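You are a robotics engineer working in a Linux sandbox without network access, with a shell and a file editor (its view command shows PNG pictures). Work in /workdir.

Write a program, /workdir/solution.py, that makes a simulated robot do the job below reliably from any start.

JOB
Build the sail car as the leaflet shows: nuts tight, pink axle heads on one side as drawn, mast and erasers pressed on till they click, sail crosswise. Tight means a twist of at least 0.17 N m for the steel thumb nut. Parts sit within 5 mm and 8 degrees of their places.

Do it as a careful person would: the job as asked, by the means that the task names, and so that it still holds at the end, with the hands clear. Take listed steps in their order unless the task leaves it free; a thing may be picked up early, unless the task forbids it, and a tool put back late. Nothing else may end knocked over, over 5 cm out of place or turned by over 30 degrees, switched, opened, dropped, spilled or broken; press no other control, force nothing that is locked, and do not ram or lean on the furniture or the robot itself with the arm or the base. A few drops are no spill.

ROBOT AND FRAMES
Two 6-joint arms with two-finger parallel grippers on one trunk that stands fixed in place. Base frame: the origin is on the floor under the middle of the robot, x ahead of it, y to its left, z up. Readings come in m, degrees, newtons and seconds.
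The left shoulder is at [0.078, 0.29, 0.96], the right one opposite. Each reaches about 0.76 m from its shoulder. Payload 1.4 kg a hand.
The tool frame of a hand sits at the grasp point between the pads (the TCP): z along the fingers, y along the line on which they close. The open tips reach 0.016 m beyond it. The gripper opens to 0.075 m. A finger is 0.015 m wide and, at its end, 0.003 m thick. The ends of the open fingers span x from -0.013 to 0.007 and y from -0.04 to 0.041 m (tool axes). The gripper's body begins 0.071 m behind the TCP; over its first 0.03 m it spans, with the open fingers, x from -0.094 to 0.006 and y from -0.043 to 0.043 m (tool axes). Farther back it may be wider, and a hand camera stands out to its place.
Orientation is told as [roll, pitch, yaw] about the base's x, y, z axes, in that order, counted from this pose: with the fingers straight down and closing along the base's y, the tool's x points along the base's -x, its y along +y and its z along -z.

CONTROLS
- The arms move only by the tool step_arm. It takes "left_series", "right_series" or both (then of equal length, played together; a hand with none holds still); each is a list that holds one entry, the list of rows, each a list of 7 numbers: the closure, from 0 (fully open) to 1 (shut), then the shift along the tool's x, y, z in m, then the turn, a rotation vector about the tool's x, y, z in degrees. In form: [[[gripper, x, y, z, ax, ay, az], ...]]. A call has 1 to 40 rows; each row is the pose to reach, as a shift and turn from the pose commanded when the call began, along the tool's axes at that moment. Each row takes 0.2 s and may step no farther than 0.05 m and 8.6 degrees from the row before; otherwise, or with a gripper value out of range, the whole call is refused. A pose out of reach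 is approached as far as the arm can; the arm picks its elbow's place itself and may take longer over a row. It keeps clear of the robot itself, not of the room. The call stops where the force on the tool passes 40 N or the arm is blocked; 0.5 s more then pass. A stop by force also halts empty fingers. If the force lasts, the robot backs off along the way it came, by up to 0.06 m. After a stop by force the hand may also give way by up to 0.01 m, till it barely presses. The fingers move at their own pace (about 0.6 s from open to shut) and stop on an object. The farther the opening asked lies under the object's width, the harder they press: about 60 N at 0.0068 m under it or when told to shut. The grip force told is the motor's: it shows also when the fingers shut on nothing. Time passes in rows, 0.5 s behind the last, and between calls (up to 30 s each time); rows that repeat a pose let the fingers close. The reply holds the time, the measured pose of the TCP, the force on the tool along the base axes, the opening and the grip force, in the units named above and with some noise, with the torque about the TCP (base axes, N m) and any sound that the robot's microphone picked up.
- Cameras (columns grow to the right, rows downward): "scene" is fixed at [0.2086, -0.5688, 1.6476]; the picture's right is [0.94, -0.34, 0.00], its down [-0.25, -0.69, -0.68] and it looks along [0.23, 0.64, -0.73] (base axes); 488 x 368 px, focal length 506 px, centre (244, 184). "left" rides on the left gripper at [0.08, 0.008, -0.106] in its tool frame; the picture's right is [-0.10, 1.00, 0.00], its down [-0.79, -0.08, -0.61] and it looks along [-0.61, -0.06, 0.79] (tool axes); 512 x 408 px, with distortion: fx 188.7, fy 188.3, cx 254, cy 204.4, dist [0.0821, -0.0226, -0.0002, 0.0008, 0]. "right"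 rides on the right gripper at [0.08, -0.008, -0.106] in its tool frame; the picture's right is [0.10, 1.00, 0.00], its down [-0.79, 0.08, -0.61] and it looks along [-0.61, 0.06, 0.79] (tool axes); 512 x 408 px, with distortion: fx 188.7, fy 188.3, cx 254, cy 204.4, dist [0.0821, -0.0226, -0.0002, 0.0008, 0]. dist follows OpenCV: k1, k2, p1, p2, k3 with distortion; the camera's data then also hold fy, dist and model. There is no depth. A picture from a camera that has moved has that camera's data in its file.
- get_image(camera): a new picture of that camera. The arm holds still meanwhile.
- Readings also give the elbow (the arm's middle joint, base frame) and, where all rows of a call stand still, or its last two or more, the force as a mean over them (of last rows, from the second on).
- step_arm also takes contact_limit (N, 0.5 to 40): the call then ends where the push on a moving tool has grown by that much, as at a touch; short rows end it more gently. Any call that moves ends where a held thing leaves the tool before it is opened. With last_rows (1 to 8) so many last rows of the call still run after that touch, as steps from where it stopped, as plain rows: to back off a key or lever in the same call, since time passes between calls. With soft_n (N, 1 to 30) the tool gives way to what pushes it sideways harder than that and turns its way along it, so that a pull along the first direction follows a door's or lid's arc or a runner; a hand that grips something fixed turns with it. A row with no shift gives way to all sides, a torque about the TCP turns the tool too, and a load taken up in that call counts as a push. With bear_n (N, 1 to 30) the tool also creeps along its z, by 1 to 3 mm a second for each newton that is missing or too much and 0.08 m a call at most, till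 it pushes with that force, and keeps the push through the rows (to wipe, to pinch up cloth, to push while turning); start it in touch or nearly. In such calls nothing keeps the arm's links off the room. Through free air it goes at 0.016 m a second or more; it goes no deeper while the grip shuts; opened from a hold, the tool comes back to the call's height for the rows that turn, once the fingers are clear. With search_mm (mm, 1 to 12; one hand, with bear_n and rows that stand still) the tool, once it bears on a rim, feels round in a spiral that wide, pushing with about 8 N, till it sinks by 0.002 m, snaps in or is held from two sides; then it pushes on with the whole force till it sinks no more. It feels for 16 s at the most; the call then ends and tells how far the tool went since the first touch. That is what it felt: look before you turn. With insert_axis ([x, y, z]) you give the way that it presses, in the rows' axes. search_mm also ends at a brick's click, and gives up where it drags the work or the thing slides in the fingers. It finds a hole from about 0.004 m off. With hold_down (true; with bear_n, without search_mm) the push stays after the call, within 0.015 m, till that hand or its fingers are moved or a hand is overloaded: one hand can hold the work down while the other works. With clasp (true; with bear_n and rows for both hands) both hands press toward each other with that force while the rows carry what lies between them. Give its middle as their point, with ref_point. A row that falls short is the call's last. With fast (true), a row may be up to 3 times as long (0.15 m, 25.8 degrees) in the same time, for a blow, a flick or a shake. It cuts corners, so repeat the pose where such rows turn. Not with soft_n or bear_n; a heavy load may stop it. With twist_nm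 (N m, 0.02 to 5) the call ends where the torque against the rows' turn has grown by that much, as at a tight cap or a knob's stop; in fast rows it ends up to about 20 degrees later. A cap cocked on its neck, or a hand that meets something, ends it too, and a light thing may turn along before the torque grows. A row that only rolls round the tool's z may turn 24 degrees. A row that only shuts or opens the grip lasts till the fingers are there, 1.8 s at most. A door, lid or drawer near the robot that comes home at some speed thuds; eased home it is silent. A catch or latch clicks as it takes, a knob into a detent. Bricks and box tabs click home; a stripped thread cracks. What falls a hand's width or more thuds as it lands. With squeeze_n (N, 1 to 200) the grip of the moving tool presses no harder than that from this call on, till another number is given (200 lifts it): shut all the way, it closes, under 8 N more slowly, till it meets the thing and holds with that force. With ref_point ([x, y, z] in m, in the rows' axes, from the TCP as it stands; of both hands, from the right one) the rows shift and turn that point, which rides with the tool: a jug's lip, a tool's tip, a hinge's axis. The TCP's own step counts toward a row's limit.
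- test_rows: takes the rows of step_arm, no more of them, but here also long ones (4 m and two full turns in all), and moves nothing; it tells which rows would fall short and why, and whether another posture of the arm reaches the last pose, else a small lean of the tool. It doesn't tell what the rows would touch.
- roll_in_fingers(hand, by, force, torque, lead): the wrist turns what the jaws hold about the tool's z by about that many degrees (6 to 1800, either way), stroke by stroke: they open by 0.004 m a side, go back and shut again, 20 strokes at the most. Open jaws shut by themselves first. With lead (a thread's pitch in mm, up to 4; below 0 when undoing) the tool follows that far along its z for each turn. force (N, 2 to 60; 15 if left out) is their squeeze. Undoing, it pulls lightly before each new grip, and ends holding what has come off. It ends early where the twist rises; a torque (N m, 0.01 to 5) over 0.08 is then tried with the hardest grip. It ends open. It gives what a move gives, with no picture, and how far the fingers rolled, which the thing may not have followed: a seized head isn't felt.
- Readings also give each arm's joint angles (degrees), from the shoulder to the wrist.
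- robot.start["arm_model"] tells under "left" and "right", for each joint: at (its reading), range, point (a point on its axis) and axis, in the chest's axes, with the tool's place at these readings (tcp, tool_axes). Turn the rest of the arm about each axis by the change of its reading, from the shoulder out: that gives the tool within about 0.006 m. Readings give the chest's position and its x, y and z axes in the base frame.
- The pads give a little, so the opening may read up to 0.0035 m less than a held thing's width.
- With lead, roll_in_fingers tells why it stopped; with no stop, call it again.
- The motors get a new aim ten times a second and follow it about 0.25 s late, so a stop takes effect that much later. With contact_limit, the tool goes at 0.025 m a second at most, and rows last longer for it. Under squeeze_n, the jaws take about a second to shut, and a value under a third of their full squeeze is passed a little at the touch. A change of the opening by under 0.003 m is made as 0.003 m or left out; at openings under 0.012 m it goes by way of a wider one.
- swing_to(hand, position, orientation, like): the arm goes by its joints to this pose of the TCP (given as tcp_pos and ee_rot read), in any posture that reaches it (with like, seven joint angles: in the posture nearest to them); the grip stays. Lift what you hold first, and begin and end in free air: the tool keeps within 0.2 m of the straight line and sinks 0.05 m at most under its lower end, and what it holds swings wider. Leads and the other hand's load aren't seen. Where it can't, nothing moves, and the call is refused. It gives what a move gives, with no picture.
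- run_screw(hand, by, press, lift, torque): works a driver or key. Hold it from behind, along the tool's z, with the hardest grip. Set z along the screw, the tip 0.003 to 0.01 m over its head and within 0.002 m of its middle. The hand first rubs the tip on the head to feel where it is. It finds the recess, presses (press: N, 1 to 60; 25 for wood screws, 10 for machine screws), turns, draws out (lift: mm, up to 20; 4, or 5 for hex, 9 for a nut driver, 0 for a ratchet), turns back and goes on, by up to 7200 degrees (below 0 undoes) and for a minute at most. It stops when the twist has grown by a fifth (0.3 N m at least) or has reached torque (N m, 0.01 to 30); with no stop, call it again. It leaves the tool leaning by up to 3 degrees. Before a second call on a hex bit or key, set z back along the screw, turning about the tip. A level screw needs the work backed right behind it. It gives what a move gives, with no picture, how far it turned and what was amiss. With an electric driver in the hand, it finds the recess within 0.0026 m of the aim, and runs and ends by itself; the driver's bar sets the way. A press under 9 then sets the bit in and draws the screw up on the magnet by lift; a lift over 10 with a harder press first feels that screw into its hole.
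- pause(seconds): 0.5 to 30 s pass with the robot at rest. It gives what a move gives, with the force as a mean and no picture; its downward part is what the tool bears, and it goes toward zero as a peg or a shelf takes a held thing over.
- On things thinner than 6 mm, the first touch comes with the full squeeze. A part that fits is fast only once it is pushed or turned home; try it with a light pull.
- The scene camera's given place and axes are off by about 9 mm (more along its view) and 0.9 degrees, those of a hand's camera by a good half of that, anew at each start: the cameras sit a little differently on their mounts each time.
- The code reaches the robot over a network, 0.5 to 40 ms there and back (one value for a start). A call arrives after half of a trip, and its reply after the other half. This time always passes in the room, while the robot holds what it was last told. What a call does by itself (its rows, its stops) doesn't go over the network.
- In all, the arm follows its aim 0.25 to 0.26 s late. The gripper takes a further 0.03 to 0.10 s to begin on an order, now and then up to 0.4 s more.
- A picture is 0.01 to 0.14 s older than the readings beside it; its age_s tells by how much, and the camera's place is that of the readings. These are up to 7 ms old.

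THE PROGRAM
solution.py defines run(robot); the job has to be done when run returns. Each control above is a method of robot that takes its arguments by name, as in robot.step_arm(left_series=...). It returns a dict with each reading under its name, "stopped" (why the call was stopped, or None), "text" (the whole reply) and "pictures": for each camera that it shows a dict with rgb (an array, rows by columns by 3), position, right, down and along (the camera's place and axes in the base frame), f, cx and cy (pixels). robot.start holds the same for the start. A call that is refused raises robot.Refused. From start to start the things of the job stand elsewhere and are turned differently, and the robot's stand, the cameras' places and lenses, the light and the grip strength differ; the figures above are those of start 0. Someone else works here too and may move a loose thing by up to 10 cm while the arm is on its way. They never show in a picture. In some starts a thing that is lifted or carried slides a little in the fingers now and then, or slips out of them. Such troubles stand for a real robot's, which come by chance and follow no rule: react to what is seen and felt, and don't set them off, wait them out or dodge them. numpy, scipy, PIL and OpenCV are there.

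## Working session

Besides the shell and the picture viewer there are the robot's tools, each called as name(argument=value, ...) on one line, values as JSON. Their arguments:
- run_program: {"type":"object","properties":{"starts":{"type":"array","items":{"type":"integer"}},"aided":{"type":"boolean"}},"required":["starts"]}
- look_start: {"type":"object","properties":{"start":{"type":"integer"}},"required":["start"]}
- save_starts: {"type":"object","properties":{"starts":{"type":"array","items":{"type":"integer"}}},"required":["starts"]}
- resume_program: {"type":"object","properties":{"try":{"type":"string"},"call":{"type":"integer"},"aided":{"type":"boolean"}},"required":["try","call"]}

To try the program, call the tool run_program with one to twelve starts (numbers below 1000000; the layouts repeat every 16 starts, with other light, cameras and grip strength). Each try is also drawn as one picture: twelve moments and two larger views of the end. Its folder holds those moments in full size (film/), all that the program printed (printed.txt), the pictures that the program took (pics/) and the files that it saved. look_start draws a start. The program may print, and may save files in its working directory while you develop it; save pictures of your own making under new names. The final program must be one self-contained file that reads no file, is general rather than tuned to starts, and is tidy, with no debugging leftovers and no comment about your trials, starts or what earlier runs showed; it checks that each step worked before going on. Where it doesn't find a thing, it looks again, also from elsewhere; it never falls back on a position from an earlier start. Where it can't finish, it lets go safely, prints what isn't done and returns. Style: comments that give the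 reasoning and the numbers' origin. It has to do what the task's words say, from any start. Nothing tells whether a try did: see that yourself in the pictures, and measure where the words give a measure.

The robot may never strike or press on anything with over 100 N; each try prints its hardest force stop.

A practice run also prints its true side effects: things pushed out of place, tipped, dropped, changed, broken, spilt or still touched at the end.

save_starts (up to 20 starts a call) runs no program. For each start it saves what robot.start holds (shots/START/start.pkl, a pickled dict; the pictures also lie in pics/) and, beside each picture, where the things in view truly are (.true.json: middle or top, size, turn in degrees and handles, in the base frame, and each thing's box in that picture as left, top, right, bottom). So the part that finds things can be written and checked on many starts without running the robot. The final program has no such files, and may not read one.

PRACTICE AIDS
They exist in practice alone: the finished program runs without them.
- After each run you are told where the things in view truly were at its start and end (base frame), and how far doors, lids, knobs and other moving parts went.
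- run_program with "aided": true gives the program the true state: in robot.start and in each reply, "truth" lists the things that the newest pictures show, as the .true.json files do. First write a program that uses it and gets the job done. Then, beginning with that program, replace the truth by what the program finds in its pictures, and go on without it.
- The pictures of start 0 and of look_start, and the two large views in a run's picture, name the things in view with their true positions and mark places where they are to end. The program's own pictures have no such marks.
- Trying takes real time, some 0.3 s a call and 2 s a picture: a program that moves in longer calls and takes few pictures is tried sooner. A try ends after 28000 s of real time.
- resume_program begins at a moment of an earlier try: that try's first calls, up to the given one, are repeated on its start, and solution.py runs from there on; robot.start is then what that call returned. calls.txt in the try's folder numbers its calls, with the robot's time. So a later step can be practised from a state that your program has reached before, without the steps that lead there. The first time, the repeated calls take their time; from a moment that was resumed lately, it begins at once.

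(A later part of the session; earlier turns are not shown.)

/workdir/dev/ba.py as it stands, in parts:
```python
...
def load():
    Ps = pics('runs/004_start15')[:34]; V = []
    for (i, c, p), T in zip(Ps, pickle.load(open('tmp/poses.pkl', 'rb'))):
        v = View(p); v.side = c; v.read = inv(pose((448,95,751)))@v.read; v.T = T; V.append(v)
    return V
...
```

```bash
cd /workdir; cat runs/013_start15/dbg.txt
```

```text
#46 t0 c0 [(array([-28.,   1.,  47.]), {'yaw': 179.0, 'tilt': 0, 'foot_top_z': [0.791, 0.805]})]
#46 t0 c0 nut in tool [ 1.6  0.5 13.8] [ -0.3  -1.4 -57.3]
#47 t272 c0   grip left 36 gap 36.0
#48 t0 c1 L1 l 0.78 n1423 x[ 1.   0.8 -0.4 -0.2 -0.1  0.1]
#48 t0 c1 nut in tool [ 0.7 -0.1 14.2] [ -0.5  -1.3 -57.3]
#53 t276 c1   home False [-0.3  0.5 -1.1] [ 0.   0.  -0.1]
#54 t277 c1   grip left 0 200 gap 23.8
#55 t0 c1 [(array([-28.,   1.,  47.]), {'yaw': 179.0, 'tilt': 0, 'foot_top_z': [0.791, 0.805]})] [-1.1 -0.5  9.4]
#57 t0 c1 told 1.6 at 0.5 lag [ 0.17  0.24 -0.53  0.38 -0.09 -0.83] 0.17 50.2 gap 23.8 [] [-1.2 -0.6  9.2] [{'yaw': 179.0, 'tilt': 0, 'foot_top_z': [0.791, 0.805]}]
#59 t0 c1 told 3.1 at 1.5 lag [ 0.21  0.37 -0.75  0.5  -0.06 -1.3 ] 0.19 49.7 gap 23.8 [] [-1.1 -0.8  9.2] [{'yaw': 178.0, 'tilt': 0, 'foot_top_z': [0.791, 0.805]}]
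#61 t0 c1 told 4.6 at 2.9 lag [ 0.21  0.39 -0.77  0.52 -0.11 -1.4 ] 0.22 49.5 gap 23.6 [] [-1.  -0.7  9.3] [{'yaw': 178.0, 'tilt': 0, 'foot_top_z': [0.791, 0.805]}]
#63 t0 c1 told 6.1 at 4.4 lag [ 0.24  0.47 -0.91  0.7  -0.06 -1.37] 0.16 49.7 gap 23.6 [] [-1.  -0.6  9.3] [{'yaw': 178.0, 'tilt': 0, 'foot_top_z': [0.791, 0.805]}]
#65 t0 c1 told 7.6 at 6.1 lag [ 0.19  0.37 -0.78  0.58 -0.12 -1.22] 0.13 50.3 gap 23.6 [] [-1.2 -0.7  9.1] [{'yaw': 178.0, 'tilt': 0, 'foot_top_z': [0.791, 0.805]}]
#67 t0 c1 told 9.1 at 8.0 lag [ 0.21  0.28 -0.62  0.43 -0.06 -0.8 ] 0.14 50.5 gap 23.4 [] [-1.2 -0.9  9.2] [{'yaw': 178.0, 'tilt': 0, 'foot_top_z': [0.791, 0.805]}]
#69 t0 c1 told 10.6 at 9.0 lag [ 0.21  0.44 -0.88  0.66 -0.12 -1.3 ] 0.14 49.8 gap 23.2 [] [-1.1 -0.7  9.2] [{'yaw': 178.0, 'tilt': 0, 'foot_top_z': [0.791, 0.805]}]
#71 t0 c1 told 12.1 at 10.1 lag [ 0.2   0.5  -0.86  0.52 -0.2  -1.7 ] 0.19 49.8 gap 23.2 [] [-1.1 -0.8  9.6] [{'yaw': 178.0, 'tilt': 0, 'foot_top_z': [0.791, 0.805]}]
#73 t0 c1 told 13.6 at 11.6 lag [ 0.27  0.42 -0.76  0.42 -0.16 -1.64] 0.29 50.1 gap 23.2 [] [-0.8 -0.8  9.5] [{'yaw': 177.0, 'tilt': 0, 'foot_top_z': [0.791, 0.805]}]
#75 t0 c1 told 15.1 at 13.3 lag [ 0.23  0.09 -0.26 -0.01 -0.27 -1.47] 0.12 49.6 gap 23.0 [] [-0.7 -0.6  9.2] [{'yaw': 177.0, 'tilt': 0, 'foot_top_z': [0.791, 0.805]}]
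#77 t0 c1 told 16.6 at 14.3 lag [ 0.28  0.26 -0.48  0.17 -0.22 -1.93] 0.19 50.3 gap 23.0 [] [-0.6 -0.4  9.5] [{'yaw': 176.0, 'tilt': 0, 'foot_top_z': [0.791, 0.805]}]
#79 t0 c1 told 18.1 at 15.8 lag [ 0.4   0.17 -0.36  0.16 -0.18 -1.81] 0.31 50.2 gap 23.0 [] [ 0.2 -0.1  9.4] [{'yaw': 175.0, 'tilt': 0, 'foot_top_z': [0.791, 0.805]}]
#81 t287 c1   grip left 36 gap 36.2
#82 t0 c1 [(array([-28.,   1.,  47.]), {'yaw': 175.0, 'tilt': 0, 'foot_top_z': [0.791, 0.805]})]
#84 t289 c1   home True [-0.4  0.2 -0.1] [0.2 0.  0.5]
#85 t290 c1   grip left 0 200 gap 23.4
#86 t0 c1 [(array([-28.,   1.,  47.]), {'yaw': 175.0, 'tilt': 0, 'foot_top_z': [0.791, 0.805]})] [-2.  -0.7 10.5]
#88 t0 c1 told 19.2 at 17.9 lag [ 0.29  0.16 -0.36 -0.04  0.09 -1.2 ] 0.15 49.8 gap 23.4 [] [-1.8 -0.6 10.6] [{'yaw': 175.0, 'tilt': 0, 'foot_top_z': [0.791, 0.805]}]
#90 t0 c1 told 20.7 at 19.1 lag [ 0.24 -0.19  0.23 -0.75 -0.01 -1.53] 0.23 49.6 gap 23.2 [] [-1.9 -0.7 10.5] [{'yaw': 174.0, 'tilt': 0, 'foot_top_z': [0.791, 0.805]}]
#92 t0 c1 told 22.2 at 19.7 lag [ 0.26  0.13 -0.32 -0.26 -0.03 -2.42] 0.26 50.2 gap 23.2 [] [-1.9 -0.5 10.5] [{'yaw': 173.0, 'tilt': 0, 'foot_top_z': [0.791, 0.805]}]
#94 t0 c1 told 23.7 at 21.2 lag [ 0.28  0.16 -0.38 -0.21  0.01 -2.4 ] 0.31 49.5 gap 23.2 [] [-1.9 -0.5 10.5] [{'yaw': 172.0, 'tilt': 0, 'foot_top_z': [0.791, 0.805]}]
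#96 t0 c1 told 25.2 at 22.6 lag [ 0.32  0.25 -0.58  0.01  0.08 -2.46] 0.29 50.0 gap 23.2 [] [-1.9 -0.5 10.4] [{'yaw': 171.0, 'tilt': 0, 'foot_top_z': [0.791, 0.805]}]
#98 t0 c1 told 26.7 at 24.1 lag [ 0.33  0.16 -0.4  -0.15  0.08 -2.46] 0.36 49.9 gap 23.2 [] [-1.9 -0.3 10.5] [{'yaw': 170.0, 'tilt': 0, 'foot_top_z': [0.791, 0.805]}]
#100 t0 c1 told 28.2 at 25.5 lag [ 0.33 -0.1   0.04 -0.68 -0.02 -2.56] 0.3 49.7 gap 23.4 [] [-1.7 -0.6 10.5] [{'yaw': 169.0, 'tilt': 0, 'foot_top_z': [0.791, 0.805]}]
#102 t0 c1 told 29.7 at 26.8 lag [ 0.38  0.02 -0.27 -0.31  0.18 -2.71] 0.53 49.8 gap 23.4 [] [-2.  -0.4 10.2] [{'yaw': 168.0, 'tilt': 0, 'foot_top_z': [0.791, 0.805]}]
#104 t298 c1   grip left 36 gap 36.4
#105 t0 c1 [(array([-28.,   1.,  47.]), {'yaw': 168.0, 'tilt': 0, 'foot_top_z': [0.791, 0.805]})]
```

```bash
cd /workdir
python - <<'E'
import pickle, numpy as np
log = pickle.load(open('runs/013_start15/log.pkl','rb'))
print([k for k in log[5][2].keys()])
print(log[3][2]['text'])
log = pickle.load(open('runs/012_start15/log.pkl','rb'))
for n,k,o in log:
    if o.get('stopped'): print(o['text'][:400]); print(list(o.keys()))
E
ls runs/013_start15; cat runs/013_start15/printed.txt
```

```text
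['stopped', 'text', 'time_s', 'left_tcp_pos', 'left_ee_rot', 'left_force', 'left_ft_torque', 'left_finger_gap', 'left_grasp_force', 'left_joint angles', 'left_elbow', 'right_tcp_pos', 'right_ee_rot', 'right_force', 'right_ft_torque', 'right_finger_gap', 'right_grasp_force', 'right_joint angles', 'right_elbow', "left joints allow a turn about the tool's z of", 'chest position', 'chest axes', 'truth', 'pictures']
time_s: 271.8
left_tcp_pos: [0.4197, 0.0914, 0.8142]
left_ee_rot: [-1.8, 0.9, 69.2]
left_force: [-0.5, 0.3, -0.7]
left_mean force: [-1.42, 0.59, 0.22]
left_ft_torque: [-0.01, 0.01, 0.01]
left_finger_gap: 0.036
left_grasp_force: 0.1
left_joint angles: [23.7, 37.1, 0.0, 94.1, 46.9, 89.2, 93.0]
left_elbow: [0.2239, 0.2279, 1.1698]
right_tcp_pos: [0.3065, -0.3013, 0.9983]
right_ee_rot: [-0.2, -4.8, -0.2]
right_force: [0.0, -0.6, -0.6]
right_mean force: [-0.05, -0.12, -0.38]
right_ft_torque: [0.0, 0.0, 0.0]
right_finger_gap: 0.0751
right_grasp_force: 0.0
right_joint angles: [-0.2, -0.3, 0.0, 100.1, 75.4, 90.2, 0.0]
right_elbow: [0.079, -0.2998, 1.224]
left joints allow a turn about the tool's z of: [220.0, -20.0]
chest position: [0.0001, 0.0, 0.9598]
chest axes: [[1.0, 0.0, 0.0], [0.0, 1.0, 0.0], [0.0, 0.0, 1.0]]
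time_s: 295.8
left_tcp_pos: [0.4399, 0.0856, 0.814]
left_ee_rot: [-0.8, -4.9, -6.9]
left_force: [0.4, -1.1, 0.9]
left_ft_torque: [-0.01, -0.1, -0.05]
left_finger_gap: 0.0005
left_grasp_force: 0.1
left_joint angles: [27.8, 48.3, 0.0, 73.6, 53.3, 91.0, 20.8]
left_elbow: [0.252, 0.1991, 1.1361]
right_tcp_pos: [0.3065, -0.3011, 0.9983]
right_ee_rot: [-0.2, -4.8, -0.1]
right_force: [-0.7, 0.2, -0.5]
ri
['stopped', 'text', 'time_s', 'left_tcp_pos', 'left_ee_rot', 'left_force', 'left_ft_torque', 'left_finger_gap', 'left_grasp_force', 'left_joint angles', 'left_elbow', 'right_tcp_pos', 'right_ee_rot', 'right_force', 'right_ft_torque', 'right_finger_gap', 'right_grasp_force', 'right_joint angles', 'right_elbow', "left joints allow a turn about the tool's z of", 'chest position', 'chest axes', 'stopped in row 1 (left hand)', 'pictures']
calls.txt
dbg.txt
film
film.png
log.pkl
look001l.jpg
pics
printed.txt
solution.py
resume: joints differ [ -7.36  -9.1   20.99 -11.93  -1.6   92.97]
```

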